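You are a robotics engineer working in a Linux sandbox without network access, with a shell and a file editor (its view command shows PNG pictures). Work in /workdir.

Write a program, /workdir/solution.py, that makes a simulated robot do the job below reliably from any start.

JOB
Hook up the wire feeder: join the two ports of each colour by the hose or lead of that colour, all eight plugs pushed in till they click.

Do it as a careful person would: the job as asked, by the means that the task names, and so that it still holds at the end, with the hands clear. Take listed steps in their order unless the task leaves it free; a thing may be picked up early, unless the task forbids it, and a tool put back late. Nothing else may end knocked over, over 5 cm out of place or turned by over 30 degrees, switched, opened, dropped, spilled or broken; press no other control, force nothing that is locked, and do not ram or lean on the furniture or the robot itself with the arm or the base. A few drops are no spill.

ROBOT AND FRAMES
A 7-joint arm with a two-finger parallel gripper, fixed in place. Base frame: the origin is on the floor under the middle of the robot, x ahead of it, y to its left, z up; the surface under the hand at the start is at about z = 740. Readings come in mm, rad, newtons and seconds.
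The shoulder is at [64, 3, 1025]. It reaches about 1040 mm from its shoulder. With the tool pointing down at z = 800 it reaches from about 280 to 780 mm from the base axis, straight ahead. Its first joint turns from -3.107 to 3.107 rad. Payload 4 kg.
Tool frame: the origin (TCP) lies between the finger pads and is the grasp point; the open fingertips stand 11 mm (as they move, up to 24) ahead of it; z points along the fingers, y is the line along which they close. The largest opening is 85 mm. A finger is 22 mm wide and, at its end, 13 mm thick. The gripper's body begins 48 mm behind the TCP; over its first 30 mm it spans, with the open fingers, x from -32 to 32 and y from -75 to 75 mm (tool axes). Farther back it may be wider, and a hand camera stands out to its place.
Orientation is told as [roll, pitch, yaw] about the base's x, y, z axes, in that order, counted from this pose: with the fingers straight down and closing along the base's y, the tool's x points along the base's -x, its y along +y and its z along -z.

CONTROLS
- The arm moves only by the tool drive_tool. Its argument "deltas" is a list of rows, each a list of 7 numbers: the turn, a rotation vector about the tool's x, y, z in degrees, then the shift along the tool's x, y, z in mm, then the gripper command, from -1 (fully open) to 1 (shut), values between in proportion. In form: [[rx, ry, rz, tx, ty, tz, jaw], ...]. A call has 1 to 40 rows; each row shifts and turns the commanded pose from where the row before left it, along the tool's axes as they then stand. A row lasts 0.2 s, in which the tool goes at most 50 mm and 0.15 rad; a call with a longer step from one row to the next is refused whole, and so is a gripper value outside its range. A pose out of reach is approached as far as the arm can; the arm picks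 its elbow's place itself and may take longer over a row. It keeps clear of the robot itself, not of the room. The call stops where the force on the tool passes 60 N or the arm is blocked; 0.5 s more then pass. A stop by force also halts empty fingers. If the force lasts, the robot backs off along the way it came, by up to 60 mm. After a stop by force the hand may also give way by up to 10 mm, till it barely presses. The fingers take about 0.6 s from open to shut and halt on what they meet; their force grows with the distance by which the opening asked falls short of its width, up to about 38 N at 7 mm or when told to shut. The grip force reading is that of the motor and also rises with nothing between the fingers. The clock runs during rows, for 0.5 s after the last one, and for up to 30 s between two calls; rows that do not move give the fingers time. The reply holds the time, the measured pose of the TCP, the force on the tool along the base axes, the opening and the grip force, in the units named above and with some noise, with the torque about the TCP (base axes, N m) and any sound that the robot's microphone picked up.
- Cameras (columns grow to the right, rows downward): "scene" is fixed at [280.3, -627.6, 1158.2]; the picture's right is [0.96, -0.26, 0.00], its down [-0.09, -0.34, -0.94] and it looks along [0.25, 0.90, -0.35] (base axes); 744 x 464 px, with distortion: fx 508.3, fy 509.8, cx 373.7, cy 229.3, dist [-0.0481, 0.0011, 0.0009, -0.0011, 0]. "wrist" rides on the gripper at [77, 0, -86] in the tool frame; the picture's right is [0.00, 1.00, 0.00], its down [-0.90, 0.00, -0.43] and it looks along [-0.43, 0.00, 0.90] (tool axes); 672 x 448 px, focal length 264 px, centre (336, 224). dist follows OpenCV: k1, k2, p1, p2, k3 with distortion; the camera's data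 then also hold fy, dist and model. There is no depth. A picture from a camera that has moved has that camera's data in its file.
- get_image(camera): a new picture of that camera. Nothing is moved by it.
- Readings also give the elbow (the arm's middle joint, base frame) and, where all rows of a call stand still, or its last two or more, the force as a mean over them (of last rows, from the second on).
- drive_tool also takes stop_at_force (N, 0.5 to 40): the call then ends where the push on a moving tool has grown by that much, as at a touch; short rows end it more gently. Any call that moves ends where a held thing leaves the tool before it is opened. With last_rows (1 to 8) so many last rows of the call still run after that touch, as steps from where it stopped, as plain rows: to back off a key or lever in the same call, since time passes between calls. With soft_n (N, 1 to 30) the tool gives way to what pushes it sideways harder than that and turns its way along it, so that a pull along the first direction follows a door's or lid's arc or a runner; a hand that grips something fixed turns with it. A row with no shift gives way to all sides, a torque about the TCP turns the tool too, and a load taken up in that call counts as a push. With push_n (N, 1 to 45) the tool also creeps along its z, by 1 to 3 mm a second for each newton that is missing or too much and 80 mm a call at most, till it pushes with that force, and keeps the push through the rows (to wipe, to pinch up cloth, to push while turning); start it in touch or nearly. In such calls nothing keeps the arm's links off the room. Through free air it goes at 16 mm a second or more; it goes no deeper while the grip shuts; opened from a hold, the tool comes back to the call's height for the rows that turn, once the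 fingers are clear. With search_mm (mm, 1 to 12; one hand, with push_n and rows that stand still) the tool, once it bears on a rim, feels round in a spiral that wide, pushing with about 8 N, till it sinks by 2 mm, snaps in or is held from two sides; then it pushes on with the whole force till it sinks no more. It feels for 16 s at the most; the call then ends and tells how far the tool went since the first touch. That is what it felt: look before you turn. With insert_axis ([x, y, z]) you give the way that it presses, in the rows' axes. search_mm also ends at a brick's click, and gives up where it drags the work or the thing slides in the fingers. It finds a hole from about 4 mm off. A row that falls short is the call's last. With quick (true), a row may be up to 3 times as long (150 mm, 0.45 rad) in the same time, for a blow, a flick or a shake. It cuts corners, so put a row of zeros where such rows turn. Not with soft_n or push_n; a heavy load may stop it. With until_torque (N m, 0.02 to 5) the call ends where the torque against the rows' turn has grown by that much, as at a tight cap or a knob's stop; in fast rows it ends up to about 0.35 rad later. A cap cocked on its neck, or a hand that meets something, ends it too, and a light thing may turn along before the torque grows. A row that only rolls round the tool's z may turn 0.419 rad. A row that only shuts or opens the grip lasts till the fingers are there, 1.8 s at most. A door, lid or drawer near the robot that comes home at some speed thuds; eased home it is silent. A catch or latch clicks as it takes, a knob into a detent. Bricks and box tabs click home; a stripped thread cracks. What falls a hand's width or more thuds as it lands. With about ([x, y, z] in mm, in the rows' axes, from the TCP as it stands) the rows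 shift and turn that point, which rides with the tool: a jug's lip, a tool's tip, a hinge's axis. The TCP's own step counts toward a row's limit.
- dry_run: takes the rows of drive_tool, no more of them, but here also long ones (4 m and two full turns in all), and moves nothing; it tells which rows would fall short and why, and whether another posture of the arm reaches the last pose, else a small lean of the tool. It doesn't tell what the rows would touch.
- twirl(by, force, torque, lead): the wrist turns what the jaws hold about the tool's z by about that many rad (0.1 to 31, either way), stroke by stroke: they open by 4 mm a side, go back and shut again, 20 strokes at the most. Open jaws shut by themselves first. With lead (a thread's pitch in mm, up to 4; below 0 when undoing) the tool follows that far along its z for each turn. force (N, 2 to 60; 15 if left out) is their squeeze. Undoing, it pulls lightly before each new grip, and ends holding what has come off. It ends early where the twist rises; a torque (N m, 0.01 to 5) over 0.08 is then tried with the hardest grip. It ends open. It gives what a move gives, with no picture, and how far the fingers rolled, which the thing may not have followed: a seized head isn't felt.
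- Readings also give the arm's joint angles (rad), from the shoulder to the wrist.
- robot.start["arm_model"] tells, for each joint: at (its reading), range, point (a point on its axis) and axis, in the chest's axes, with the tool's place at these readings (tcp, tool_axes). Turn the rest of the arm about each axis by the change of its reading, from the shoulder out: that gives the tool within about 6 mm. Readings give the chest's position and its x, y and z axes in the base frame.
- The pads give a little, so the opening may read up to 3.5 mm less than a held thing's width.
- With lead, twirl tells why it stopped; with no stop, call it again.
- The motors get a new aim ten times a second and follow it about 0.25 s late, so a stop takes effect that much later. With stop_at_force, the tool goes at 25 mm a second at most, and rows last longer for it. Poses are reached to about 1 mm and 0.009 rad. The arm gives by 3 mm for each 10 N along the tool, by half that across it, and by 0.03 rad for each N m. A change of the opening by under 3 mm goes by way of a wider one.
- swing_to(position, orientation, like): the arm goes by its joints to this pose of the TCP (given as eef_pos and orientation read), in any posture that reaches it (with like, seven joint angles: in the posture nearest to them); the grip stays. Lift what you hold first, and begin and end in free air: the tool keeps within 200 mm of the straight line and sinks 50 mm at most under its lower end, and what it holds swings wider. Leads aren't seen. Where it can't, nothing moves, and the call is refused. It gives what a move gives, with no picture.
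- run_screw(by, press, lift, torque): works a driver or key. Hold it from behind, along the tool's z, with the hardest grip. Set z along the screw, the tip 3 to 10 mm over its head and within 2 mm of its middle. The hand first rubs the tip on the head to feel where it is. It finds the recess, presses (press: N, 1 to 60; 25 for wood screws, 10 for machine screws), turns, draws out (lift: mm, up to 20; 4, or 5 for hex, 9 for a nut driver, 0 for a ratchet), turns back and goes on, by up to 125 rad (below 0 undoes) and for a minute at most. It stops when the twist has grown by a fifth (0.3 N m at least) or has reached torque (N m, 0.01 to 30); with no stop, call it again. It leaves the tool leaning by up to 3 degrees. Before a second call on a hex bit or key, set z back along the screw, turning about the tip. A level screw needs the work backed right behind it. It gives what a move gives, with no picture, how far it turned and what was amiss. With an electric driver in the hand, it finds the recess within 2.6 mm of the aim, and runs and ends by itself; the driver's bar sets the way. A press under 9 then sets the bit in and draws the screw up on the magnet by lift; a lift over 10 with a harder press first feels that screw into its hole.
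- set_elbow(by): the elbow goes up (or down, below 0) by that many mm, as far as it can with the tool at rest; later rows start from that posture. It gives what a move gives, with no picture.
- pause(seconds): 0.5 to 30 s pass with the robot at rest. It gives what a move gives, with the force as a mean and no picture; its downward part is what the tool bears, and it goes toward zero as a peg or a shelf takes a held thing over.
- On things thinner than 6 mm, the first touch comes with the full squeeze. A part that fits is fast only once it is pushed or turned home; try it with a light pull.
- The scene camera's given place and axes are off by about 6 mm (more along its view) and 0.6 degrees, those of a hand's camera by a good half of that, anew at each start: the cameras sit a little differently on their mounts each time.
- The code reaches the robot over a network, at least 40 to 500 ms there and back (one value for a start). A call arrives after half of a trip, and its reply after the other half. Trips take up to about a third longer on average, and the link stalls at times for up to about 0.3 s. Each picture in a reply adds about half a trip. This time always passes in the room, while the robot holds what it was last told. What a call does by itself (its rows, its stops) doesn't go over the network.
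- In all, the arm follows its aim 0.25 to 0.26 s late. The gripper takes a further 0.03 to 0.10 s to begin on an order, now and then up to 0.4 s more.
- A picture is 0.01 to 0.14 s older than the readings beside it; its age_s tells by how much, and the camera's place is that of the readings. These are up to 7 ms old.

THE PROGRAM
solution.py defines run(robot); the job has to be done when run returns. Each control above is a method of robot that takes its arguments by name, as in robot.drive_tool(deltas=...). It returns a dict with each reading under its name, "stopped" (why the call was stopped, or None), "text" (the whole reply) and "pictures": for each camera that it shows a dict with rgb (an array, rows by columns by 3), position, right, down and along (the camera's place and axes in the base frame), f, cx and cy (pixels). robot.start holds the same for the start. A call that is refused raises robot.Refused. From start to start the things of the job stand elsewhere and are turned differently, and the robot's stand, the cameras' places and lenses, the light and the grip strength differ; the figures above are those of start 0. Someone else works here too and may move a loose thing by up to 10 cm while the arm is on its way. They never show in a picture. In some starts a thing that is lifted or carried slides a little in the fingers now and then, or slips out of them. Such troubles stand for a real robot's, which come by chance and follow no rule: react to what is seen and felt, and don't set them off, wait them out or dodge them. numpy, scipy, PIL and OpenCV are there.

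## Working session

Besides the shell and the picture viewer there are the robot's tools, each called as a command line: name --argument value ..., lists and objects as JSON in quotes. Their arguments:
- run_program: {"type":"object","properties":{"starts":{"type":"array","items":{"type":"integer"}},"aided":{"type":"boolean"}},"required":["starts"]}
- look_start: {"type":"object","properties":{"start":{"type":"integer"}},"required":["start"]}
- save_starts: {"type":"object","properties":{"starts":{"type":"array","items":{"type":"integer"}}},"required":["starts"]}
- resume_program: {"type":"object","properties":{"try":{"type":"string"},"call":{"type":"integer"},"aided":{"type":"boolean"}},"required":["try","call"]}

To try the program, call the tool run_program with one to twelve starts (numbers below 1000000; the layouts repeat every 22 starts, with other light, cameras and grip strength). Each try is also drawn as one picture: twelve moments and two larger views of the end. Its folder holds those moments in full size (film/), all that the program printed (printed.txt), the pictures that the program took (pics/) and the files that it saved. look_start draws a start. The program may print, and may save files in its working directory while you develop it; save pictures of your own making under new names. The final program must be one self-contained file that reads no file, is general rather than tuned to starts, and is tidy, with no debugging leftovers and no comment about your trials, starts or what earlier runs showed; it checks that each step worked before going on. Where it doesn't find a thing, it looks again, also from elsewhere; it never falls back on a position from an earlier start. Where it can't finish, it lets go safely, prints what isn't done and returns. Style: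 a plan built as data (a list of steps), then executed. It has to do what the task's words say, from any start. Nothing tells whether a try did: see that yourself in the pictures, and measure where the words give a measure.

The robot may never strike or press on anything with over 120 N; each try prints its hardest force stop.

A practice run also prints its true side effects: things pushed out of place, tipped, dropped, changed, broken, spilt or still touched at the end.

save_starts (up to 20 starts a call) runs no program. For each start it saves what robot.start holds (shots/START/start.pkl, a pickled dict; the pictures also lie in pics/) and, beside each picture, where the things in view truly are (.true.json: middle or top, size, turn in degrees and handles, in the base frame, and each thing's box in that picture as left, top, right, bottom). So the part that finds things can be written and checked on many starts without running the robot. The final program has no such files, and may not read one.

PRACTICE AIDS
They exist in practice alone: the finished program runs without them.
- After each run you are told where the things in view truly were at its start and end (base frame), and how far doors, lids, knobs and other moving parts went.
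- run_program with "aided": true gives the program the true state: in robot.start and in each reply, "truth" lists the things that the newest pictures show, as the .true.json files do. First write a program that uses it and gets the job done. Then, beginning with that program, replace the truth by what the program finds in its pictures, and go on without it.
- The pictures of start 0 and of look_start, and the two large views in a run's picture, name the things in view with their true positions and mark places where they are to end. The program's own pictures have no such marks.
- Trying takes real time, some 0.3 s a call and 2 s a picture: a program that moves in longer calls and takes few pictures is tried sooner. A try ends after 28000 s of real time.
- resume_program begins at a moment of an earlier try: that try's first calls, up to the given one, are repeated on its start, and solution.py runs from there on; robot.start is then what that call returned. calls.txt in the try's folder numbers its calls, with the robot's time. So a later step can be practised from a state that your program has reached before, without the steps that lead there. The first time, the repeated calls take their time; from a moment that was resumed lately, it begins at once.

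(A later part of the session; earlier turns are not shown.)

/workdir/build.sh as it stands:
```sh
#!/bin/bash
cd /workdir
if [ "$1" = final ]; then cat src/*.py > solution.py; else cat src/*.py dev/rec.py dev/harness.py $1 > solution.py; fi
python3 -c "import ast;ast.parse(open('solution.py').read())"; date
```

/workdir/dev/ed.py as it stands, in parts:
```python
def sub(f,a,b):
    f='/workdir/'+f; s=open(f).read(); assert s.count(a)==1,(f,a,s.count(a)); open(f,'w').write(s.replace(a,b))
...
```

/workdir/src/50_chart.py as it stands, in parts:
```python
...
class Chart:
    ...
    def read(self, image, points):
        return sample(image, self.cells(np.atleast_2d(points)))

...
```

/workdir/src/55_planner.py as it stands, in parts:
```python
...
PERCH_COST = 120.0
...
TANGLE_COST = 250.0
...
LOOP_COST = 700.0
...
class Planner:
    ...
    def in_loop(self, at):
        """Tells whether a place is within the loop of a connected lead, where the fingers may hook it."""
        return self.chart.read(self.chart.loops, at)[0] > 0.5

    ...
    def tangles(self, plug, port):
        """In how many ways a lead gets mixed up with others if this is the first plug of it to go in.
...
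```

```bash
cd /workdir && cat src/50_chart.py src/55_planner.py
```

```text
# --------------------------------------------------------------------------------- the bench

CELL = 1.5
CHART_CORNER = np.array([-720.0, -130.0])
CHART_SIZE = np.array([1440.0, 530.0])
BRINK = 3.0

# What a plug looks like from above: groups of points in its own axes, and what its colour and black on them count.
PLUG_PATTERN = ((grid(np.linspace(-11, 11, 7), (-6.5, -3, 0, 3, 6.5)), 1.0, 0.0),
                (grid(np.linspace(-11, 11, 7), (-12.5, 12.5)), -0.7, 0.0),
                (grid((19, 22, 25), (-6.5, 0, 6.5)), -0.5, 0.0),
                (grid((16, 18, 20), (-1.5, 1.5)), 0.0, -0.4),
                (grid((-16, -18, -20), (-1.5, 1.5)), 0.0, 0.4),
                (grid((-20, -23, -26), (-8, 8)), -0.4, 0.0),
                (grid((-29, -32, -35, -38), (-1, 1)), 0.4, 0.0))

Spot = namedtuple("Spot", "at yaw")


class Chart:
    """What lies on the bench, as seen from straight above. Each cell is taken from its steepest view."""

    def __init__(self, panel, views):
        self.panel, self.z = panel, panel.bench_z + BARREL_RADIUS
        s, d = np.meshgrid(*(np.arange(low, low + size, CELL) for low, size in zip(CHART_CORNER, CHART_SIZE)))
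        self.points = panel.place(s, d, self.z)
        layers = {name: np.zeros(s.shape, bool) for name in (*COLOURS, "wood", "black")}
        steepest = np.full(s.shape, 0.55)
        for view in views:
            pixels = view.project(self.points)
            steep = (view.at[2] - self.z) / distance(self.points, view.at)
            at_face = s + (panel.s(view.at) - s) * np.clip(-d / np.maximum(panel.d(view.at) - d, 1.0), 0, 1)
            hidden = (d < 4) & (np.maximum(s, at_face) > panel.ends[0]) & (np.minimum(s, at_face) < panel.ends[1])
            better = (steep > steepest) & view.clear(pixels) & ~hidden
            steepest[better] = steep[better]
            for name, mask in {**view.masks, "wood": view.wood, "black": view.black}.items():
                layers[name][better] = sample(mask, pixels[better]) > 0.5
        self.inland, self.black = self.find_bench(layers["wood"]), layers["black"]
        # Closing fills the streaks that highlights leave in a colour.
        self.layers = {colour: self.without_specks(ndimage.binary_closing(layers[colour], np.ones((3, 3)))
                                                   & (self.inland > 0)) for colour in COLOURS}
        self.plugs = {colour: self.find_plugs(colour) for colour in COLOURS if colour != "yellow"}
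        for plug in sum(self.plugs.values(), []):
            # A brass nose looks yellow.
            self.layers["yellow"] &= ~self.stroke(plug, BARREL_HALF + 6, NOSE_END - 4, BARREL_RADIUS + 3)
        self.plugs["yellow"] = self.find_plugs("yellow")
        self.loops, self.room = self.find_loops(), {}

    def cells(self, points):
        return (np.stack([self.panel.s(points), self.panel.d(points)], -1) - CHART_CORNER) / CELL

    def read(self, image, points):
        return sample(image, self.cells(np.atleast_2d(points)))

    def stroke(self, plug, start, end, radius):
        """The cells near a stretch of a plug's axis."""
        ends = self.cells(plug.at + np.outer([start, end], heading(plug.yaw))).round().astype(int).tolist()
        return cv2.line(np.zeros(self.inland.shape, np.uint8), *map(tuple, ends), 1, int(2 * radius / CELL)) > 0

    @staticmethod
    def thickness(mask):
        """For each cell of a mask, how far it is from the nearest one outside."""
        return CELL * cv2.distanceTransform(mask.astype(np.uint8), cv2.DIST_L2, cv2.DIST_MASK_PRECISE)

    @staticmethod
    def without_specks(mask):
        labels, _ = ndimage.label(mask)
        return mask & (np.bincount(labels.ravel())[labels] * CELL ** 2 > 40)

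    def find_bench(self, wood):
        """For each cell, how far it is inside the bench's edge."""
        labels, count = ndimage.label(self.without_specks(ndimage.binary_opening(wood, iterations=2)))
        bench = np.zeros(wood.shape, np.uint8)
        if count:
            joined, _ = ndimage.label(self.thickness(labels == 0) < 14)
            cells = np.argwhere((joined == np.bincount(joined[labels > 0]).argmax()) & (labels > 0))
            cv2.fillConvexPoly(bench, cv2.convexHull(cells[:, ::-1].astype(np.int32)), 1)
        return self.thickness(bench)

    def find_plugs(self, colour):
        """The loose plugs of a colour, the clearest first."""
        mask = self.layers[colour]
        coloured, black = (cv2.GaussianBlur(layer.astype(np.float32), (0, 0), 0.8) for layer in (mask, self.black))
        labels, count = ndimage.label(self.thickness(mask) > 6.6)
        trials = grid(np.arange(-6, 6.1, 1.5), (-1.5, 0, 1.5), np.radians(np.arange(0, 360, 6)))
        found = []
        for label in range(1, count + 1):
            middle = np.argwhere(labels == label).mean(0)[::-1]
            turns = np.exp(1j * trials[:, 2:])
            centres = complex(*middle) + (trials[:, :1] + 1j * trials[:, 1:2]) * turns / CELL
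            scores = np.zeros(len(trials))
            for points, in_colour, in_black in PLUG_PATTERN:
                cells = centres + turns * (points @ [1, 1j]) / CELL
                image = in_colour * coloured + in_black * black
                scores += sample(image, np.stack([cells.real, cells.imag], -1)).mean(1)
            best = scores.argmax()
            s, d = CHART_CORNER + CELL * np.array([centres[best, 0].real, centres[best, 0].imag])
            plug = Plug(colour, self.panel.place(s, d, self.z), self.panel.yaw + 90 + np.degrees(trials[best, 2]), 0.0)
            seated = any(abs(s - self.panel.s(port.at)) < 30 and d < 40 for port in self.panel.ports_of(colour, [True]))
            if scores[best] > 0.85 and not seated:
                found.append((scores[best], plug))
        found.sort(key=lambda entry: -entry[0])
        return [plug for _, plug in found[:len(self.panel.ports_of(colour, [False]))]]

    def find_loops(self):
        """The cells within the loops of the leads that are in both their ports."""
        loops = np.zeros(self.inland.shape, np.uint8)
        for colour, mask in self.layers.items():
            if mask.any() and not self.panel.ports_of(colour, [False]):
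                labels, _ = ndimage.label(mask)
                cells = np.argwhere(mask & (np.bincount(labels.ravel())[labels] * CELL ** 2 > 150))
                if len(cells):
                    cv2.fillConvexPoly(loops, cv2.convexHull(cells[:, ::-1].astype(np.int32)), 1)
        return loops

    def brink(self, colour):
        """The place where a lead has come to the bench's edge, or None."""
        cells = self.layers[colour] & (self.inland < BRINK)
        return self.points[cells].mean(0) if cells.any() else None

    def spots(self, colour):
        """Places along the hose of a colour, away from its plugs, with the way it runs there."""
        mask = self.layers[colour]
        thickness = self.thickness(mask)
        hose = self.points[mask]
        spots = []
        for point in self.points[mask & (thickness == ndimage.maximum_filter(thickness, 3))]:
            if (any(distance(point, spot.at) < 10 for spot in spots)
                    or any(distance(point, plug.at) < BOOT_END + 12 for plug in self.plugs[colour])):
                continue
            near = hose[distance(hose, point) < 15]
            _, spreads, axes = np.linalg.svd(near - near.mean(0), full_matrices=False)
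            if len(near) > 28 and spreads[0] > 2.2 * spreads[1]:
                spots.append(Spot(at_height(near.mean(0), self.panel.bench_z + HOSE_RADIUS), yaw_of(axes[0])))
        return spots

    def whole_lead(self, colour):
        """The cells of a lead, with its pieces joined where something hides it."""
        labels, count = ndimage.label(self.layers[colour])
        pieces = [np.argwhere(labels == label)[:, ::-1] for label in range(1, count + 1)]
        lead, joined = self.layers[colour].astype(np.uint8), pieces[:1]
        del pieces[:1]
        while pieces:
            tree = KDTree(np.vstack(joined))
            links = [tree.query(piece) for piece in pieces]
            index = int(np.argmin([lengths.min() for lengths, _ in links]))
            (lengths, others), piece = links[index], pieces.pop(index)
            if CELL * lengths.min() < 130:
                ends = (piece[lengths.argmin()], tree.data[others[lengths.argmin()]])
                cv2.line(lead, *(tuple(map(int, end)) for end in ends), 1, int(2 * HOSE_RADIUS / CELL))
            joined.append(piece)
        return lead > 0

    def crossed(self, colour, start, end):
        """The colours of the other leads that lie on a straight way."""
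        way = np.linspace(start, end, int(distance(start, end) / CELL) + 2)
        return {other for other in COLOURS if other != colour and self.read(self.whole_lead(other), way).max() > 0.5}

    def lying_on(self, colour):
        """The colours of the other leads that hide a part of a lead."""
        hidden = self.whole_lead(colour) & ~self.layers[colour]
        return {other for other in COLOURS if np.sum(hidden & self.layers[other]) > 4}

    def gaps(self, colour, points):
        """How far these points stay from the leads of the other colours, and from their plugs alone."""
        if colour not in self.room:
            others = [other for other in COLOURS if other != colour]
            plugs = np.zeros(self.inland.shape, bool)
            for plug in (plug for other in others for plug in self.plugs[other]):
                plugs |= self.stroke(plug, -BOOT_END, NOSE_END - 3, 4.0) | self.stroke(plug, 0, BARREL_HALF, 8.5)
            leads = np.any([plugs, *(self.whole_lead(other) for other in others)], 0)
            self.room[colour] = (self.thickness(~leads), self.thickness(~plugs))
        return [float(self.read(room, points).min()) for room in self.room[colour]]
# -------------------------------------------------------------------- choosing the next move

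PLUG_OPENING = 28.0
HOSE_OPENING = 22.0
HOVER = 55.0 * UP
TILTS = (12.0, 22.0, 5.0, 30.0)
RAKE_TILT = 20.0
# How far from its port a hose is pinched at least; and at least, to lift an end of it back over the bench's edge.
NEAR_PINCH = 85.0
FAR_PINCH = 232.0
STEEPEST_GOOD_TILT = 25.0
# Where it is cramped the hand stands off to the left or right: how far, how much wider it opens, its roll and tilt.
STANCES = [(aside, wider, 0.0, tilt) for aside, wider in ((0, 0), (4, -2), (-4, -2), (17, 30), (-17, 30))
           for tilt in TILTS]
LEANING_STANCES = [(17 * side, 30, -8.0 * side, tilt) for side in (1, -1) for tilt in (12.0, 5.0)]
# The costs of moves are reckoned in mm of detour.
INWARD_COST = 100.0
PERCH_COST = 120.0
CRAMPED_COST = 200.0
TANGLE_COST = 250.0
LOOSEN_COST = 450.0
LOOP_COST = 700.0
RETRY_COST = 200.0

Grip = namedtuple("Grip", "pose width")
Move = namedtuple("Move", "cost action at arguments goal", defaults=(None,))


def footprint(grip):
    """The patch of the bench under and between the open fingers."""
    pose, half = grip.pose, grip.width / 2 + 12
    marks = grid((-11, 0, 11), np.linspace(-half, half, 13))
    return pose.at + 18 * pose.axes[:, 2] + marks @ np.array([heading(pose.yaw), heading(pose.yaw + 90)])


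def on_bench(panel, pose, width):
    """The grip that has a pose's place between the fingers and their tips on the bench."""
    axes = pose.axes
    rise = panel.bench_z + lowest_corner(axes, width) - pose.at[2]
    return Grip(pose.shifted(axes[:, 2] * rise / axes[2, 2]), width)


class Planner:
    """Chooses grips and moves from a chart of the bench and from the moves that were tried before."""

    def __init__(self, arm, chart, tried):
        self.arm, self.chart, self.panel, self.tried = arm, chart, chart.panel, tried

    def repeats(self, action, at, within=30.0):
        return sum(name == action and distance(place, at) < within for name, place in self.tried)

    def move(self, cost, action, at, *arguments, goal=None):
        return Move(cost + RETRY_COST * self.repeats(action, at), action, at, arguments, goal)

    def next_move(self, colour):
        """The best move toward getting a plug of a lead in, or None."""
        moves = self.takes(self.chart.plugs[colour])
        if all(move.cost > LOOSEN_COST for move in moves):
            moves += self.loosenings(colour)
        return min(moves, key=lambda move: move.cost, default=None)

    def rescue(self, colour):
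        """The best move to keep a loose lead at the bench's edge from sliding off, or None.

        It is drawn in by its hose, or plugged in at one end if it will then lie out of the others' way.
        """
        def out_of_the_way(plug):
            port, cost = self.port_for(plug)
            return cost < INWARD_COST and not self.chart.crossed(colour, plug.at, port.at)

        panel, brink = self.panel, self.chart.brink(colour)
        if brink is None or panel.ports_of(colour, [True]):
            return None
        end = min(self.chart.plugs[colour] + self.chart.spots(colour), default=None,
                  key=lambda part: distance(part.at, brink))
        moves = self.shifts(colour, end)
        if all(panel.ports_of(port.colour, [True]) for port in panel.ports_within(colour)):
            moves += self.takes(filter(out_of_the_way, self.chart.plugs[colour]))
        return min(moves, key=lambda move: move.cost, default=None)

    # Grips.

    def can_set_down(self, grip, room=2.0):
        return (self.arm.reaches(grip.pose) and self.arm.reaches(grip.pose.shifted(HOVER))
                and self.panel.clearance(grip.pose, grip.width) > room)

    def grips(self, at, yaw, opening, stances=STANCES):
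        """The grips on something on the bench, with the hand along a yaw, for which it has reach and room."""
        for aside, wider, roll, tilt in stances:
            pose = Pose(at + aside * heading(yaw + 90), self.arm.wound(at, yaw), tilt, roll)
            grip = on_bench(self.panel, pose, opening + wider)
            if self.can_set_down(grip):
                yield grip

    def plug_grips(self, plug):
        """The grips on a plug, the best first."""
        return sorted(self.grips(plug.at, plug.yaw, PLUG_OPENING, STANCES + LEANING_STANCES), key=self.flaws)

    def flaws(self, grip):
        """Whether a grip has only the fingers' corners on the plug, and whether it nearly grazes the panel."""
        return grip.pose.tilt > STEEPEST_GOOD_TILT, self.panel.clearance(*grip) < 5.0

    def in_loop(self, at):
        """Tells whether a place is within the loop of a connected lead, where the fingers may hook it."""
        return self.chart.read(self.chart.loops, at)[0] > 0.5

    def free_grip(self, colour, grips):
        """The first of these grips whose fingers come down on the bare bench, or None."""
        return next((grip for grip in grips if self.chart.gaps(colour, footprint(grip))[0] > 2.5), None)

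    def plug_grip(self, plug):
        """A grip on a plug, or None; and whether its fingers will perch on another hose."""
        grips = self.plug_grips(plug)
        grip = self.free_grip(plug.colour, grips)
        if grip:
            return grip, False
        return next((grip for grip in grips if grip.width <= PLUG_OPENING
                     and self.chart.gaps(plug.colour, footprint(grip))[1] > 2.5), None), True

    def bare_place(self, plug, tilt):
        """The nearest place on the bare bench to set down a plug, held with that tilt, and grip it anew; or None."""
        seated = self.panel.ports_of(plug.colour, [True])
        steps = np.arange(-80.0, 81.0, 8.0)
        for by in sorted(grid(steps, steps, [0.0]), key=np.linalg.norm):
            at = at_height(plug.at + by, self.chart.z)
            grips = [on_bench(self.panel, Pose(at, plug.yaw, each), PLUG_OPENING) for each in (tilt, TILTS[0])]
            if (all(distance(at, port.at) < distance(plug.at, port.at) + 5 for port in seated)
                    and self.chart.read(self.chart.inland, at)[0] > 35
                    and all(self.chart.gaps(plug.colour, footprint(grip))[0] > 10 and self.can_set_down(grip, 5.0)
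                            for grip in grips)):
                return at
        return None

    # Taking a plug to its port.

    def resting_place(self, port, side, length, radius=145.0, bend=90.0):
        """Where a lead runs, that far from its plug in a port, when it bends to one side and then goes straight."""
        turn = min(np.radians(bend), max(0.0, length - BOOT_END) / radius)
        straight = max(0.0, length - BOOT_END - radius * turn)
        s = self.panel.s(port.at) + side * (radius * (1 - np.cos(turn)) + straight * np.sin(turn))
        d = SEATED_D + BOOT_END + radius * np.sin(turn) + straight * np.cos(turn)
        at = self.panel.place(s, d, self.panel.bench_z + HOSE_RADIUS)
        return Spot(at, self.panel.yaw + 180 - side * np.degrees(turn))

    def open_side(self, colour):
        """For a lead that is in one port, the way along the panel to its other port."""
        (taken,), (empty,) = (self.panel.ports_of(colour, [state]) for state in (True, False))
        return np.sign(self.panel.s(empty.at) - self.panel.s(taken.at))

    def port_for(self, plug):
        """The port for a plug, and its cost. A lead is better pulled than pushed, and left lying to the outside."""
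        panel, ports = self.panel, self.panel.ports_of(plug.colour, [False])
        if len(ports) == 1:
            return ports[0], 0.0
        ends = [other.at for other in self.chart.plugs[plug.colour] if other is not plug]
        tail = panel.s(ends[0] if ends else plug.at - LEAD_LENGTH[plug.colour] * heading(plug.yaw))
        side = 1 if tail > panel.s(plug.at) else -1
        port = ports[0] if side > 0 else ports[1]
        rest = panel.s(self.resting_place(port, side, LEAD_LENGTH[plug.colour]).at)
        return port, 0.5 * max(0.0, side * (rest - tail)) + INWARD_COST * (panel.ends[0] < rest < panel.ends[1])

    def tangles(self, plug, port):
        """In how many ways a lead gets mixed up with others if this is the first plug of it to go in.

        It may be carried back over a lead that lies on it. An outer lead also swings straight out from the port
        and over the bench's edge, and there may be no room to pinch it and bring it back.
        """
        panel, colour = self.panel, plug.colour
        if panel.ports_of(colour, [True]):
            return 0
        pinch = Grip(Pose(port.at - (FAR_PINCH + 30) * panel.inward, panel.yaw, 0.0), HOSE_OPENING)
        return (bool(self.chart.lying_on(colour) & self.chart.crossed(colour, plug.at, port.at))
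                + bool(panel.ports_within(colour) and not self.free_grip(colour, [pinch])))

    def winds_true(self, plug):
        """Tells whether the wrist can turn a plug to face the panel without putting a loop in its lead."""
        turn = self.arm.wound(plug.at, plug.yaw) - self.panel.yaw
        if self.panel.ports_of(plug.colour, [True]):
            return -60 < self.open_side(plug.colour) * turn < 190
        return abs(turn) < 170

    def takes(self, plugs):
        """Moves that take one of these plugs to a port."""
        moves = []
        for plug in plugs:
            (grip, perched), (port, cost) = self.plug_grip(plug), self.port_for(plug)
            if grip and self.winds_true(plug) and self.chart.read(self.chart.inland, plug.at)[0] > 15:
                cost += CRAMPED_COST * (grip.pose.roll != 0 or any(self.flaws(grip)))
                cost += PERCH_COST * perched + TANGLE_COST * self.tangles(plug, port) + LOOP_COST * self.in_loop(plug.at)
                moves.append(self.move(cost, "plug_in", plug.at, plug, port))
        return moves

    def depth_of(self, colour):
        """How far from the panel a lead lies."""
        return np.mean([self.panel.d(spot.at) for spot in self.chart.spots(colour)] or [0.0])

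    # Moving a lead so that a plug of it can be taken.

    def loosenings(self, colour):
        def cost(plug):
            return self.port_for(plug)[1] + max(0.0, 3 * (distance(plug.at, self.arm.shoulder) - 750))

        plug = min(self.chart.plugs[colour], key=cost, default=None)
        return self.shifts(colour, plug) + (self.rakes(plug) if plug else [])

    def crowding(self, colour, place):
        """How bad a place is for a plug: near other leads, the bench's edge or the machines, out of reach, or tried."""
        grip = on_bench(self.panel, Pose(place.at, self.arm.wound(place.at, place.yaw), TILTS[0]), PLUG_OPENING)
        gap = self.chart.gaps(colour, footprint(grip))[0]
        cost = 4 * max(0.0, 25 - gap) + 10 * max(0.0, 8 - gap)
        cost += 3 * max(0.0, 15 - self.chart.gaps(colour, place.at + NOSE_END * heading(place.yaw))[0])
        cost += 3 * max(0.0, 75 - self.chart.read(self.chart.inland, place.at)[0])
        cost += 4 * max(0.0, 35 - self.panel.clearance(*grip))
        cost += RETRY_COST * (self.repeats("plug_in", place.at) + self.repeats("lay", place.at, 20.0) / 2)
        return cost + 300 * (self.in_loop(place.at) or not self.arm.reaches(grip.pose.shifted(2 * HOVER)))

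    def curves(self, port):
        """The ways in which a lead may lie from its port: cost, place of its end, radius and bend; the best first."""
        curves = []
        for radius, bend in grid(np.arange(80, 181, 20), (70, 90, 105, 120)):
            end = self.resting_place(port, self.open_side(port.colour), LEAD_LENGTH[port.colour], radius, bend)
            cost = self.crowding(port.colour, end) + 0.2 * abs(radius - 130) + abs(bend - 90)
            curves.append((cost, end, radius, bend))
        return sorted(curves, key=lambda entry: entry[0])[:12]

    def clearings(self, colour, end):
        """Places for the end of a loose lead, about parallel to the panel, and their costs; the best first."""
        parallel = self.panel.yaw + 90 * np.sign(wrap(end.yaw - self.panel.yaw))
        turn = wrap(parallel - end.yaw)
        yaw = end.yaw + turn - np.clip(turn, -15, 15)
        places = []
        for along, across in grid(np.arange(-60, 161, 20), np.arange(-120, 121, 15)):
            place = Spot(end.at + along * heading(yaw) + across * heading(yaw + 90), yaw)
            if np.hypot(along, across) > 25:
                places.append((self.crowding(colour, place) + 0.2 * np.hypot(along, across) + max(0.0, -along), place))
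        return sorted(places, key=lambda entry: entry[0])[:12]

    def shifts(self, colour, plug):
        """Moves that take a lead by its hose to a better place."""
        panel, seated = self.panel, self.panel.ports_of(colour, [True])
        least = NEAR_PINCH if plug or self.chart.brink(colour) is None else FAR_PINCH
        spots = [spot for spot in self.chart.spots(colour) if self.chart.read(self.chart.inland, spot.at)[0] > 25
                 and self.chart.gaps(colour, spot.at)[0] > 20
                 and all(distance(spot.at, port.at) > least for port in seated)]
        if not spots:
            return []
        if plug:
            end = Spot(plug.at, plug.yaw)
        elif seated:
            end = max(spots, key=lambda spot: distance(spot.at, seated[0].at))
        else:
            end = min(spots, key=lambda spot: distance(spot.at, self.arm.shoulder))
        places, moves = self.curves(seated[0]) if seated else self.clearings(colour, end), []
        for spot, half in itertools.product(spots, (0, 180)):
            grip = self.free_grip(colour, self.grips(spot.at, spot.yaw + half, HOSE_OPENING))
            if not grip:
                continue
            tightness = max(0.0, 1 - self.chart.gaps(colour, footprint(grip))[0] / 15)
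            for cost, place, *curve in places:
                at, turn = self.curved(seated[0], spot, plug, *curve) if seated else self.moved(spot, end, place)
                there = on_bench(panel, Pose(at, grip.pose.yaw + turn, grip.pose.tilt), HOSE_OPENING)
                if distance(at, spot.at) > 20 and self.can_set_down(there, 5.0):
                    cost += LOOSEN_COST + distance(spot.at, end.at) + abs(grip.width - HOSE_OPENING)
                    cost += CRAMPED_COST * tightness + PERCH_COST * (self.free_grip(colour, [there]) is None)
                    cost += LOOP_COST / 2 * (self.in_loop(spot.at) or self.in_loop(at))
                    moves.append(self.move(cost, "shift", spot.at, colour, spot, grip, there.pose, goal=place.at))
        return moves

    def curved(self, port, spot, plug, *curve):
        """Where a spot of a lead goes, and how far it turns, to lie in a curve from its port."""
        length = chord = distance(spot.at, port.at) - SEATED_D
        onward = spot.at - port.at
        if plug:
            length = min(LEAD_LENGTH[port.colour] - distance(spot.at, plug.at), 1.3 * chord)
            onward = plug.at - spot.at if distance(spot.at, plug.at) < 150 else onward
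        goal, away = self.resting_place(port, self.open_side(port.colour), length, *curve), self.panel.yaw + 180
        yaw = spot.yaw + 180 * (heading(spot.yaw) @ onward < 0)
        return goal.at, wrap(goal.yaw - away) - wrap(yaw - away)

    @staticmethod
    def moved(spot, end, place):
        """Where a spot of a lead goes, and how far it turns, for the lead's end to come to a place."""
        turn = place.yaw - end.yaw
        return place.at + Rotation.from_euler("z", turn, degrees=True).apply(spot.at - end.at), turn

    def rakes(self, plug):
        """Moves that draw a loose lead out from the panel with the shut fingers."""
        panel, moves = self.panel, []
        if panel.d(plug.at) > 60:
            return []
        for at, thickness in [(plug.at, 14.0)] + [(spot.at, 8.0) for spot in self.chart.spots(plug.colour)]:
            for spare in (6.0, 3.0, 0.0):
                behind = at_height(at + (thickness + spare + 11) * panel.inward, panel.bench_z + 4)
                grip = on_bench(panel, Pose(behind, panel.yaw, RAKE_TILT), 0.0)
                if panel.d(at) < 70 and self.can_set_down(grip, 1.0):
                    cost = LOOSEN_COST + distance(at, plug.at) + 130 - 5 * spare
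                    moves.append(self.move(cost, "rake", at, at, grip))
                    break
        return moves
```

```bash
cd /workdir && cat src/60_job.py src/70_plan.py
```

```text
# ----------------------------------------------------------------------------------- the job

# Where the hand camera stands to look: s, d, height over the bench, yaw from the panel's, tilt.
PORT_VIEWS = ((-170, 190, 190, 0, 27), (-60, 170, 160, -35, 27), (-230, 150, 140, 35, 30), (-20, 120, 190, 0, 5),
              (-30, 160, 160, 35, 27), (200, 160, 160, -35, 27), (170, 130, 140, 0, 22))
BENCH_VIEWS = tuple((s, 200, 320, 0, -8) for s in (-340, -150, 40, 230))
OUTER_VIEWS = ((420, 170, 300, 20, -8), (130, 270, 300, 0, -15), (-250, 270, 300, 0, -15), (-520, 170, 300, -20, -8))
SEAT_VIEWS = tuple((s, 165, 200, 0, 17) for s in (-195, -60, 60, 195))
CAMERA_AT = np.array([77.0, 0.0, -86.0])

CARRY_HEIGHT = 65.0
CROSSING_HEIGHT = 100.0
SHIFT_HEIGHTS = (35.0, 95.0)
LOOSE_OPENING = 2 * BARREL_RADIUS + 4
# Where a plug lies in the tool's axes when it is gripped well, and the most that it may lie back and down.
GOOD_GRIP = np.array([-1.0, 0.0, 17.8])
MOST_BACK = 5.0
MOST_DOWN = 21.3
SNAG = 8.0
MOVES_PER_TRY = 6
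RESCUES_PER_LEAD = 3


def good_grip(plug):
    """The pose in which the fingers have a level plug deep between them and stay off the panel as it goes in."""
    pose = Pose(plug.at, plug.yaw, TILTS[0])
    return pose.shifted(-pose.axes @ GOOD_GRIP)


class Job:
    """The steps of the job, and what the robot knows so far."""

    def __init__(self, robot):
        self.robot, self.arm = robot, Arm(robot)
        self.mount = np.zeros(7)
        self.panel = self.planner = self.held = self.order = None
        self.views, self.tried = [], []
        self.searches, self.rescues = 0, Counter()

    # Looking and getting about.

    def look(self):
        return View(self.robot.get_image(camera="wrist")["pictures"]["wrist"], self.mount, self.arm.opening)

    def look_from(self, s, d, height, yaw, tilt):
        """Looks with the camera at that place before the panel, or as near to it as the arm reaches."""
        pose = Pose(self.panel.place(s, d, self.panel.bench_z + height), self.panel.yaw + yaw, tilt)
        pose = pose.shifted(-pose.axes @ CAMERA_AT)
        while not self.arm.reaches(pose) and distance(pose.at, HOME[0].at) > 50:
            pose = pose.shifted(10 * unit(HOME[0].at - pose.at))
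        self.travel(pose)
        return self.look()

    def look_along(self, stations):
        """Looks from a row of stations, beginning at its nearer end."""
        self.rise()
        self.arm.width = WIDE_OPEN
        return [self.look_from(*station) for station in sorted(stations, reverse=bool(self.panel.s(self.arm.at) > 0))]

    def travel(self, goal):
        """Takes the empty hand to a pose, over the leads and clear of the machines."""
        panel, arm = self.panel, self.arm
        start = arm.pose
        lowest = min(start.at[2], goal.at[2])
        if lowest > panel.bench_z + 70 and all(panel.clearance(start.towards(goal, share), arm.width) > 12
                                               for share in np.linspace(0, 1, 12)):
            return arm.go(goal)
        way = []
        for pose in (start, goal):
            over = pose._replace(at=at_height(pose.at, max(pose.at[2], panel.bench_z + 130)))
            out = over.shifted(-max(0.0, 120 - panel.d(over.at)) * panel.inward)
            while not arm.reaches(out._replace(yaw=arm.wound(out.at, out.yaw))) and distance(out.at, HOME[0].at) > 250:
                out = out.shifted(10 * unit((HOME[0].at - out.at) * [1, 1, 0]))
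            way.append((over if arm.reaches(over) else out, out))
        return arm.go(way[0][0], way[0][1], way[1][1], way[1][0], goal)

    def rise(self):
        """Lifts the hand out of what is on the bench, giving way to a hose that it hooks, and away from the panel."""
        arm, panel = self.arm, self.panel
        height = panel.bench_z + 100
        for _ in range(6):
            if arm.at[2] > height - 5 or arm.move(arm.pose._replace(at=at_height(arm.at, height)), step=5, guard=SNAG):
                break
            arm.move(arm.pose.shifted(15 * unit(arm.force + 0.01 * UP)), step=5, guard=SNAG)
        if arm.at[2] < height + 25 or panel.d(arm.at) < 80:
            up = arm.pose._replace(at=at_height(arm.at, max(arm.at[2], height)))
            arm.move(up, up.shifted(35 * UP - max(0.0, 100 - panel.d(up.at)) * panel.inward))

    def survey(self):
        """Charts the bench anew, unless nothing has been touched since the last time."""
        if self.planner is None:
            if not self.arm.turned_over:
                self.rise()
                self.arm.move(self.arm.pose._replace(at=HOME[0].at))
                self.turn_wrist_over()
            self.views = []
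            self.chart_from(BENCH_VIEWS)
        return self.planner

    def chart_from(self, stations):
        self.views += self.look_along(stations)
        self.check_ports(self.views)
        self.planner = Planner(self.arm, Chart(self.panel, self.views), self.tried)

    def check_ports(self, views):
        """Notes the plugs that have come out of their ports, and those that have stayed in after a failed push."""
        for port in self.panel.ports:
            if has_plug(views, self.panel, port) != port.taken:
                port.taken, self.planner = not port.taken, None
                print("A %s plug is %s its port." % (port.colour, "in" if port.taken else "out of"))

    # Gripping and carrying.

    def come_down(self, grip):
        """Lowers the fingers to a grip till they touch. Gives how far above the bench they stopped."""
        arm, pose = self.arm, grip.pose
        self.planner = None
        arm.go(pose.shifted(32 * UP), step=25)
        arm.settle(pose.shifted(32 * UP))
        if arm.move(pose.shifted(9 * UP), step=5, guard=4):
            arm.move(pose.shifted(-6 * UP), step=1.5, guard=2.5)
        return arm.at[2] - pose.at[2]

    def close(self):
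        """Shuts the fingers, with room under them for their swing."""
        arm = self.arm
        swing = lowest_corner(arm.axes, 2 * BARREL_RADIUS) - lowest_corner(arm.axes, arm.width)
        if swing > 1.0:
            arm.go(arm.pose.shifted(arm.axes[:, 2] * swing / arm.axes[2, 2]))
        arm.grip(0.0)

    def measure(self, plug):
        """Looks at a loose plug from one side and then from above. Gives it, and a grip on it."""
        arm, planner, lying = self.arm, self.planner, self.planner.chart.z
        grip = planner.plug_grip(plug)[0]
        sides = [grip.pose.shifted(HOVER + 40 * UP + side * 70 * heading(plug.yaw + 90)) for side in (-1, 1)]
        arm.width = grip.width
        self.travel(max(sides, key=lambda pose: (self.panel.clearance(pose, grip.width) > 10,
                                                 -distance(pose.at, arm.shoulder))))
        views = [self.look()]
        plug, share = fit_plug(views, plug, np.array([8.0, 8.0, 1.0, 12.0, 4.0]))
        if share > 0.4:
            grip = planner.plug_grip(plug)[0] or grip
            arm.width = grip.width
            arm.go(grip.pose.shifted(HOVER))
            guess, start = plug._replace(at=at_height(plug.at, lying), pitch=0.0), [0, 0, plug.at[2] - lying, 0, 0]
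            views.append(self.look())
            plug, share = fit_plug(views, guess, np.array([8.0, 8.0, 4.0, 12.0, 8.0]), start)
        if plug.at[2] < lying + 1.5 and abs(plug.pitch) < 3.5:
            plug = plug._replace(at=at_height(plug.at, lying), pitch=0.0)
        grip = planner.plug_grip(plug)[0]
        if share < 0.6 or not (grip and points_true(views[-1], plug) and planner.winds_true(plug)):
            raise Trouble("the %s plug does not lie as it was charted" % plug.colour)
        arm.width = grip.width
        return plug, grip

    def hold(self, plug):
        """Checks that the fingers have shut on a plug, which they push to their middle, and notes how it lies."""
        arm = self.arm
        offset, across = (plug.at - arm.at) @ arm.axes, heading(arm.yaw + 90) @ arm.axes
        self.held = Plug(plug.colour, offset - across * offset[1] / across[1], 0.0, plug.pitch - arm.tilt)
        if abs(arm.opening - 2 * BARREL_RADIUS) > 2.0:
            raise Trouble("the fingers do not hold the %s plug by its barrel" % plug.colour)

    def regrip(self, plug):
        """Grips a plug anew, and well, while the bench or its port bears it."""
        self.arm.slide(good_grip(plug), LOOSE_OPENING)
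        self.hold(plug)

    def take(self, plug):
        """Grips a loose plug. If only the fingertips get hold of it, it is set down and gripped anew."""
        arm, planner = self.arm, self.planner
        plug, grip = self.measure(plug)
        if self.come_down(grip) > 9 + plug.at[2] - planner.chart.z:
            raise Trouble("something is under the fingers beside the %s plug" % plug.colour)
        self.close()
        self.hold(plug)
        if self.held.at[2] > MOST_DOWN or arm.tilt > STEEPEST_GOOD_TILT:
            plug = self.in_hand()
            at = planner.bare_place(plug, self.holding(plug.at, plug.yaw).tilt)
            if at is not None:
                there = self.holding(at, plug.yaw)
                self.carry(arm.pose.shifted(12 * UP), there.shifted(12 * UP))
                arm.move(there, step=2.0, guard=4)
                self.regrip(self.in_hand()._replace(pitch=0.0))

    def in_hand(self):
        """The held plug in the base frame. It is kept in the tool's axes, with its pitch less the tool's tilt."""
        arm, held = self.arm, self.held
        return Plug(held.colour, arm.at + arm.axes @ held.at, arm.yaw, held.pitch + arm.tilt)

    def check_grip(self):
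        """Looks at how the plug sits in the fingers now, for it may have slid."""
        arm, view, guess = self.arm, self.look(), self.in_hand()
        spread = np.array([4.0, 0.5, 1.5, 1.5, 12.0])
        fits = [fit_plug([view], guess, spread)]
        if fits[0][1] < 0.8:
            fits += [fit_plug([view], guess, spread, [x, 0, 0, 0, pitch]) for x in (-5, 5) for pitch in (-20, 0, 20)]
        plug, share = max(fits, key=lambda fit: fit[1])
        self.held = Plug(plug.colour, (plug.at - arm.at) @ arm.axes * [1, 0, 1], 0.0, plug.pitch - arm.tilt)
        if share < 0.55 or abs(arm.opening - 2 * BARREL_RADIUS) > 2.0 or self.held.at[0] > BARREL_HALF - 2:
            raise Trouble("the %s plug does not sit well in the fingers" % guess.colour)

    def holding(self, at, yaw):
        """The pose that has the held plug at a place, as level as the hand may lean."""
        pose = Pose(at, yaw, float(np.clip(-self.held.pitch, 2.0, 36.0)))
        return pose.shifted(-pose.axes @ self.held.at)

    def carry(self, *way):
        """Goes slowly along the poses. If the hand or the lead snags, it goes back the way it came."""
        arm, options = self.arm, {"step": 5.0, "turn": 3.0, "guard": SNAG}
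        poses, held = [arm.pose, *arm.between(way, 4.5, 2.7)], arm.holds
        arrived = arm.move(*way, **options)
        if held and not arm.holds:
            raise Trouble("the lead has slipped out of the fingers")
        if not arrived:
            passed = int(np.argmin([distance(pose.at, arm.at) + abs(pose.yaw - arm.yaw) for pose in poses]))
            arm.move(*poses[passed::-1], **options)
            raise Trouble("the hand or the lead has snagged")

    def let_go(self):
        """Sets down whatever the fingers hold, opens them and lifts them clear."""
        arm, panel = self.arm, self.panel
        self.held = self.planner = None
        if panel is None:
            return
        if arm.holds:
            if arm.at[2] > panel.bench_z + 45 and panel.d(arm.at) < 90:
                arm.move(arm.pose.shifted((panel.d(arm.at) - 90) * panel.inward), step=5, guard=SNAG)
            arm.move(arm.pose._replace(at=at_height(arm.at, panel.bench_z + 20)), step=4, guard=3)
        if arm.width == 0.0:
            arm.grip(PLUG_OPENING)
        self.rise()

    # The moves.

    def short(self):
        """How far the held plug is from being seated."""
        return self.panel.d(self.in_hand().at) - SEATED_D

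    def ease(self):
        """Gives way to the force on the hand, by as much as the arm is sprung."""
        for _ in range(3):
            if np.linalg.norm(self.arm.force) > 5:
                self.arm.move(self.arm.pose.shifted(0.2 * self.arm.force))

    def press(self):
        """Pushes the held plug on till it bottoms in its port. Tells whether it clicked."""
        self.arm.move(self.arm.pose.shifted((self.short() + 16) * self.panel.inward), step=1.5, guard=24)
        clicked = self.arm.clicked
        self.ease()
        return clicked

    def push_home(self, port):
        """Pushes the held plug into a port. Tells whether it has latched; if not, it is drawn back."""
        arm, panel, inward = self.arm, self.panel, self.panel.inward
        seat = self.holding(seated_plug(panel, port).at, panel.yaw)
        if abs(self.held.pitch + seat.tilt) > 6:
            raise Trouble("the %s plug is askew in the fingers" % port.colour)
        if self.short() > 18:
            self.carry(seat.shifted(-23 * inward))
            arm.settle(seat.shifted(-23 * inward))
        arm.move(seat.shifted(7 * inward), step=2.0, guard=6)
        if not arm.clicked and self.short() > 9:
            arm.note(self.robot.drive_tool(deltas=arm.still(3), push_n=20, search_mm=4,
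                                           insert_axis=(inward @ arm.axes).tolist()))
        clicked = arm.clicked
        if self.short() < 9:
            if self.held.at[0] > MOST_BACK:
                self.ease()
                self.regrip(seated_plug(panel, port, self.short()))
            clicked = self.press() or clicked
        if self.short() < 2.5 and (clicked or not arm.move(arm.pose.shifted(-8 * inward), step=0.8, guard=9)):
            return True
        self.ease()
        arm.move(arm.pose.shifted((self.short() - 32) * inward), step=4, guard=15)
        return False

    def release(self):
        self.held = None
        self.arm.grip(PLUG_OPENING)
        self.rise()

    def plug_in(self, plug, port):
        """Takes a plug to a port. It is turned late, so that the other end of its lead is not swung far out."""
        arm, panel = self.arm, self.panel
        self.take(plug)
        here = self.in_hand().at
        low, high = sorted((panel.s(here), panel.s(port.at)))
        crossing = any(other.taken and other.colour != port.colour and low - 20 < panel.s(other.at) < high + 20
                       for other in panel.ports)
        height = panel.bench_z + (CROSSING_HEIGHT if crossing else CARRY_HEIGHT)
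        over = panel.place(panel.s(port.at), 75, height)
        self.carry(arm.pose.shifted(12 * UP),
                   self.holding(panel.place(panel.s(here), max(panel.d(here), 75), height), arm.yaw),
                   self.holding(over - 10 * panel.inward, panel.yaw + np.clip(arm.yaw - panel.yaw, -65, 65)),
                   self.holding(over + 10 * panel.inward, panel.yaw),
                   self.holding(port.at - 55 * panel.inward, panel.yaw))
        for _ in range(3):
            self.check_grip()
            if self.push_home(port):
                port.taken = True
                return self.release()
        raise Trouble("the %s plug does not go in" % port.colour)

    def reseat(self, port, proud):
        """Pushes home a plug that stands proud of its port."""
        plug = seated_plug(self.panel, port, proud)
        self.planner, self.arm.width = None, PLUG_OPENING
        self.travel(good_grip(plug).shifted(HOVER))
        self.carry(good_grip(plug))
        self.close()
        self.hold(plug)
        self.press()
        self.release()

    def shift(self, colour, spot, grip, there):
        """Takes a hose between the fingers, carries it to another place and lays it down.

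        A plug that is out of sight may hang over the bench's edge: then it is lifted as high as a seated plug lets it.
        """
        arm, panel = self.arm, self.panel
        tethers = [(port.at - spot.at) * [1, 1, 0] for port in panel.ports_of(colour, [True])]
        highest = np.interp(min(map(np.linalg.norm, tethers), default=np.inf), (170, 245), SHIFT_HEIGHTS)
        lift = (SHIFT_HEIGHTS[0] if self.planner.chart.plugs[colour] else highest) * UP
        arm.width = grip.width
        self.travel(grip.pose.shifted(HOVER))
        spots = Chart(panel, [self.look()]).spots(colour)
        near = min(spots, key=lambda other: distance(other.at, spot.at), default=None)
        if near is None or distance(near.at, spot.at) > 25:
            raise Trouble("the %s hose does not lie as it was charted" % colour)
        across = heading(grip.pose.yaw + 90)
        if self.come_down(grip._replace(pose=grip.pose.shifted((near.at - spot.at) @ across * across))) > 5:
            raise Trouble("something is under the fingers beside the %s hose" % colour)
        self.close()
        if not 2.5 < arm.opening < 10:
            raise Trouble("the fingers do not hold the %s hose" % colour)
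        slack = 0.2 * lift[2] * sum(map(unit, tethers))
        self.carry(arm.pose.shifted(lift + slack), there.shifted(lift), there.shifted(12 * UP))
        self.let_go()

    def rake(self, at, grip):
        """Puts the shut fingers behind a lead and draws it out from the panel."""
        arm, panel = self.arm, self.panel
        arm.width = grip.width
        self.travel(grip.pose.shifted(HOVER - 15 * panel.inward))
        if self.come_down(grip) > 5:
            raise Trouble("the fingers have no room behind the lead")
        start = arm.pose.shifted(1.2 * UP)
        self.carry(start, start.shifted(-max(50.0, 95 - panel.d(at)) * panel.inward))
        arm.go(arm.pose.shifted(12 * panel.inward + 10 * UP))
        self.rise()

    def make(self, move):
        """Makes a move, and notes where it was tried or, if it has laid a lead down, where to."""
        self.tried.append((move.action, move.at))
        getattr(self, move.action)(*move.arguments)
        if move.goal is not None:
            self.tried[-1] = ("lay", move.goal)

    def keep_on_bench(self):
        """Sees to the loose leads that the others have pushed to the bench's edge."""
        for colour in COLOURS:
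            move = self.rescues[colour] < RESCUES_PER_LEAD and self.survey().rescue(colour)
            if move:
                self.rescues[colour] += 1
                self.make(move)

    # The steps.

    def turn_wrist_over(self):
        self.arm.swing(*STRAIGHT_WRIST)
        self.arm.swing(*HOME)

    def find_ports(self):
        """Finds the row of ports from afar, then measures it and the camera's mount from near by."""
        views, panel, aside = [], None, 25.0 * self.searches * (-1) ** self.searches
        self.mount, self.searches = np.zeros(7), self.searches + 1
        for azimuth in (25, -15, 65, -55, 105):
            self.arm.go(Pose(at_height(460 * heading(azimuth), BENCH_Z + 270), azimuth - 5.0, 20.0))
            views.append(self.look())
            panel = row_of(views)
            if panel and len(panel.ports) >= 6:
                break
        if not panel:
            raise Trouble("the ports are not in sight")
        self.panel, mount = panel, self.mount
        views += [self.look_from(s + aside, *rest) for s, *rest in PORT_VIEWS]
        for reaches in ((9.0, 5.0), (7.0, 4.0, 2.5)):
            panel, mount, misfit = calibrate(views, row_of(views) or panel, mount, reaches)
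        if sorted(port.colour for port in panel.ports) != sorted(2 * COLOURS) or misfit > 0.6:
            raise Trouble("two ports of each colour are not clear in the pictures")
        self.panel, self.mount = panel, mount

    def rank_leads(self):
        """Leads with ports between those of another come first; otherwise those that lie nearer to the panel."""
        planner = self.survey()
        self.order = sorted(COLOURS, key=lambda each: (len(self.panel.ports_within(each)), planner.depth_of(each)))

    def clear_of_panel(self, colour):
        """Draws a lead out from the panel if it has to be, while no plugs stand in the way."""
        for _ in range(MOVES_PER_TRY):
            planner = self.survey()
            plugs = planner.chart.plugs[colour]
            if not plugs or any(planner.plug_grips(plug) for plug in plugs):
                return
            move = planner.next_move(colour)
            if not move:
                return
            self.make(move)

    def connect(self, colour):
        """Sees to it that both plugs of a lead are in their ports."""
        for _ in range(MOVES_PER_TRY):
            if not self.panel.ports_of(colour, [False]):
                return
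            self.keep_on_bench()
            move = self.survey().next_move(colour)
            if not move:
                self.chart_from(OUTER_VIEWS)
                move = self.planner.next_move(colour)
            if not move:
                raise Trouble("there is no place to take hold of the %s lead" % colour)
            self.make(move)
        if self.panel.ports_of(colour, [False]):
            raise Trouble("the %s lead does not come to lie where its plug can be gripped" % colour)

    def inspect(self):
        """Looks whether each plug is still fully in, and pushes home those that stand proud."""
        panel, views = self.panel, self.look_along(SEAT_VIEWS)
        self.check_ports(views)
        proud = {port: stands_proud(views, panel, port) for port in panel.ports if port.taken}
        for port in proud:
            if proud[port] > 1.0:
                self.reseat(port, proud[port])
        if max(proud.values(), default=0.0) > 2.0:
            raise Trouble("a plug stood proud of its port")

    def park(self):
        self.rise()
        self.travel(HOME[0])


# ---------------------------------------------------------------------------------- the plan

Step = namedtuple("Step", "action arguments tries", defaults=((), 4))
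ROUNDS = 3

OPENING = [Step(Job.turn_wrist_over), Step(Job.find_ports), Step(Job.rank_leads)]
CLOSING = [Step(Job.park)]


def plan(order):
    return ([Step(Job.clear_of_panel, (colour,), 2) for colour in order]
            + [Step(Job.connect, (colour,), 6) for colour in order]
            + [Step(Job.inspect)])


def execute(job, steps):
    """Does the steps in their order, each with a few tries. Gives the actions that did not work out.

    A fit that breaks down on a poor picture raises a ValueError, and is one more reason to look again.
    """
    failed = []
    for step in steps:
        for _ in range(step.tries):
            try:
                step.action(job, *step.arguments)
                break
            except (Trouble, job.robot.Refused, ValueError) as trouble:
                print("%s: %s" % (step.action.__name__, trouble))
                job.let_go()
        else:
            failed.append(step.action)
    return failed


def left_to_do(job, failed):
    left = ["a %s port has no plug" % port.colour for port in job.panel.ports if not port.taken]
    return left + ["not all plugs were seen to be fully in"] * (Job.inspect in failed)


def run(robot):
    job = Job(robot)
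    if any(execute(job, [step]) for step in OPENING):
        print("Not done: the ports and leads were not found, and no lead is hooked up.")
        return
    for _ in range(ROUNDS):
        left = left_to_do(job, execute(job, plan(job.order)))
        if not left:
            break
    execute(job, CLOSING)
    print("Not done: %s." % "; ".join(left) if left else "All eight plugs are in.")
```

```bash
cd /workdir && cat dev/harness.py dev/rec.py dev/s.sh dev/ed.py; awk 'length>120{print FILENAME": "FNR": "length}' src/*.py; df -h /workdir | tail -1; nproc
```

```text
# development harness
_run, _print = run, print
def _sd(job, at): 
    P=job.panel; return (round(float(P.s(at))),round(float(P.d(at))),round(float(at[2]),1))
def _truth(T):
    return [Plug(t['name'].split()[0],np.array(t['centre'],float),t['yaw']+90,t['tilt']-90).changed(np.array([-5.5,0,0,0,0])) for t in T or [] if 'plug' in t['name']]
def _err(p,T):
    T=[t for t in _truth(T) if t.colour==p.colour]
    if not T: return None
    t=min(T,key=lambda t:distance(t.at,p.at)); return np.r_[(p.at-t.at)@t.axes,wrap(p.yaw-t.yaw),p.pitch-t.pitch]
def run(robot):
    global print, fit_plug, stands_proud
    np.set_printoptions(precision=1,suppress=True,linewidth=200)
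    rec=Rec(robot); jobs=[]; fits=[]
    def print(*a):
        rec.say('>>',*a)
        if str(a[0]).startswith(('All','Not')): _print(f"[{rec.n}]",*a)
    init=Job.__init__
    def __init__(s,r):
        init(s,r); jobs.append(s)
        if 'RESUME' in globals(): RESUME(s)
    Job.__init__=__init__
    def wrapm(name,before=None,after=None):
        f=getattr(Job,name)
        def g(s,*a):
            if before: rec.say(name,before(s,*a))
            r=f(s,*a)
            if after: 
                t=after(s,r,*a)
                if t: rec.say(name,'->',t)
            return r
        g.__name__=name; setattr(Job,name,g)
    _resc=Planner.rescue
    def rescue(s,c):
        m=_resc(s,c)
        if m: rec.say('>> RESCUE',c,m.action,round(m.cost),_sd(jobs[0],s.chart.brink(c)))
        return m
    Planner.rescue=rescue
    def sv(s,r,*a):
        r=s.planner.chart
        rec.chartlog=getattr(rec,'chartlog',[])+[(len(rec.pics),[p.taken for p in s.panel.ports],len(s.views))]
        return ' '.join(c[0]+str([_sd(s,p.at)[:2]+(round(wrap(p.yaw-s.panel.yaw)),) for p in r.plugs[c]]) for c in COLOURS if r.plugs[c] or s.panel.ports_of(c,[False]))
    wrapm('chart_from',after=sv)
    wrapm('plug_in',lambda s,p,port:(p.colour,_sd(s,p.at),'->',_sd(s,port.at)))
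    wrapm('measure',after=lambda s,r,p:(_sd(s,r[0].at),round(r[0].pitch),'tilt',r[1].pose.tilt,'w',r[1].width,'roll',r[1].pose.roll,'perch',s.planner.plug_grip(r[0])[1]))
    wrapm('hold',after=lambda s,r,p:(s.held.at,round(s.held.pitch,1)))
    wrapm('check_grip',after=lambda s,r:(s.held.at,round(s.held.pitch,1)))
    wrapm('push_home',after=lambda s,r,p:(r,_sd(s,s.in_hand().at)))
    wrapm('press',after=lambda s,r:(r,round(s.short(),1)))
    wrapm('reseat',lambda s,p,x:(p.colour,round(x,1)))
    wrapm('regrip',lambda s,p:(_sd(s,p.at)))
    wrapm('come_down',after=lambda s,r,p:f'{r:.1f}')
    wrapm('shift',lambda s,c,spot,g,t:(c,_sd(s,g.pose.at),round(g.pose.yaw-s.panel.yaw),g.width,'->',_sd(s,t.at),round(t.yaw-s.panel.yaw)))
    wrapm('rake',lambda s,at,p:(_sd(s,at),_sd(s,p.pose.at)))
    _sp=stands_proud
    def stands_proud(v,P,p):
        r=_sp(v,P,p); rec.say('proud',p.colour,round(r,1)); return r
    _fit=fit_plug
    def fit_plug(views,guess,spread,start=None):
        r=_fit(views,guess,spread,start); rec.say('fit',len(views),_sd(jobs[0],r[0].at),round(r[0].pitch,1),round(r[1],2),'err',_err(r[0],rec.truth))
        fits.append((len(rec.pics),len(views),tuple(guess),spread,start)); return r
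    try: _run(rec)
    except Exception as e:
        import traceback; rec.say(traceback.format_exc().replace('~','').replace('^','')); _print('EXC',repr(e))
    finally:
        j=jobs[0]; P=j.panel
        rec.save(mount=j.mount,yaw=P and P.yaw,ports=P and [(p.colour,p.at) for p in P.ports],fits=fits,charts=getattr(rec,'chartlog',[]))
import pickle, builtins
class Rec:
    """Development wrapper: records pictures and calls."""
    def __init__(s, robot):
        s.r=robot; s.start=robot.start; s.Refused=robot.Refused; s.pics=[]; s.keep=[]; s.chartlog=[]; s.f=open('log.txt','w'); s.n=0; s.last=robot.start; s.truth=robot.start.get('truth')
    def say(s,*a): builtins.print(f"[{s.n} {s.last['time_s']:.0f}s]",*a,file=s.f,flush=True)
    def __getattr__(s,name):
        def call(**k):
            s.n+=1
            r=getattr(s.r,name)(**k)
            if 'eef_pos' in r:
                s.last=r
                more0=('heard: %s | '%r['heard'] if r.get('heard') else ''); extra=' '.join(f"{a}={b}" for a,b in k.items() if a not in('deltas','insert_axis','like','position','orientation'))
                more=more0+' | '.join(l for l in r['text'].split('\n') if l.startswith(('the tool went','stopped')))
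                builtins.print(f"   {s.n} {r['time_s']:.1f} {name[:5]} {len(k.get('deltas',[]))} {extra} p{r['eef_pos']} o{np.round(np.degrees(r['orientation']),1).tolist()} F{r['force']} w{r['opening']} q6={r['joint angles'][5]} q7={r['joint angles'][6]} {more[:150]}",file=s.f,flush=True)
            if name=='get_image':
                p=dict(r['pictures'][k['camera']]); p['jpg']=cv2.imencode('.png',p.pop('rgb'))[1]
                s.pics.append(dict(n=s.n,cam=k['camera'],pic=p,truth=r.get('truth'),reading={a:s.last[a] for a in('eef_pos','orientation','opening')})); s.truth=r.get('truth')
                builtins.print(f"   {s.n} picture {len(s.pics)-1} {k['camera']}",file=s.f,flush=True)
            return r
        return call
    def save(s,**more):
        pickle.dump(dict(pics=s.pics,**more),open('log.pkl','wb'))
#!/bin/bash
# short story of a try
grep '^\[' runs/$1/log.txt | grep -v -e ' fit ' -e come_down -e 'take ->' -e check_grip -e 'push_home -> (True' -e '] press' -e '] proud' -e ' is in$' -e 'lead: shift' -e 'lead: rake' | sed 's/chart_from -> //; s/, /,/g; s/\.[0-9]*)/)/g' | cut -c1-190 | head -${2:-60} | tail -n +${3:-1}
def sub(f,a,b):
    f='/workdir/'+f; s=open(f).read(); assert s.count(a)==1,(f,a,s.count(a)); open(f,'w').write(s.replace(a,b))
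H,A,V,P,G,C,N,J,L=['src/'+n+'.py' for n in '00_head 10_arm 20_view 30_panel 40_plug 50_chart 55_planner 60_job 70_plan'.split()]
src/55_planner.py: 189: 121
/dev/vda        252G  3.9G   78G   5% /
2
```

```bash
cd /workdir && python3 - <<'E'
exec(open('dev/ed.py').read())
sub(N,"""                cost += PERCH_COST * perched + TANGLE_COST * self.tangles(plug, port) + LOOP_COST * self.in_loop(plug.at)
""","""                cost += PERCH_COST * perched + TANGLE_COST * self.tangles(plug, port)
                cost += LOOP_COST * self.in_loop(plug.at)
""")
E
./build.sh && cp -r src dev/src_028
```

```text
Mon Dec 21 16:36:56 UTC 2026
```

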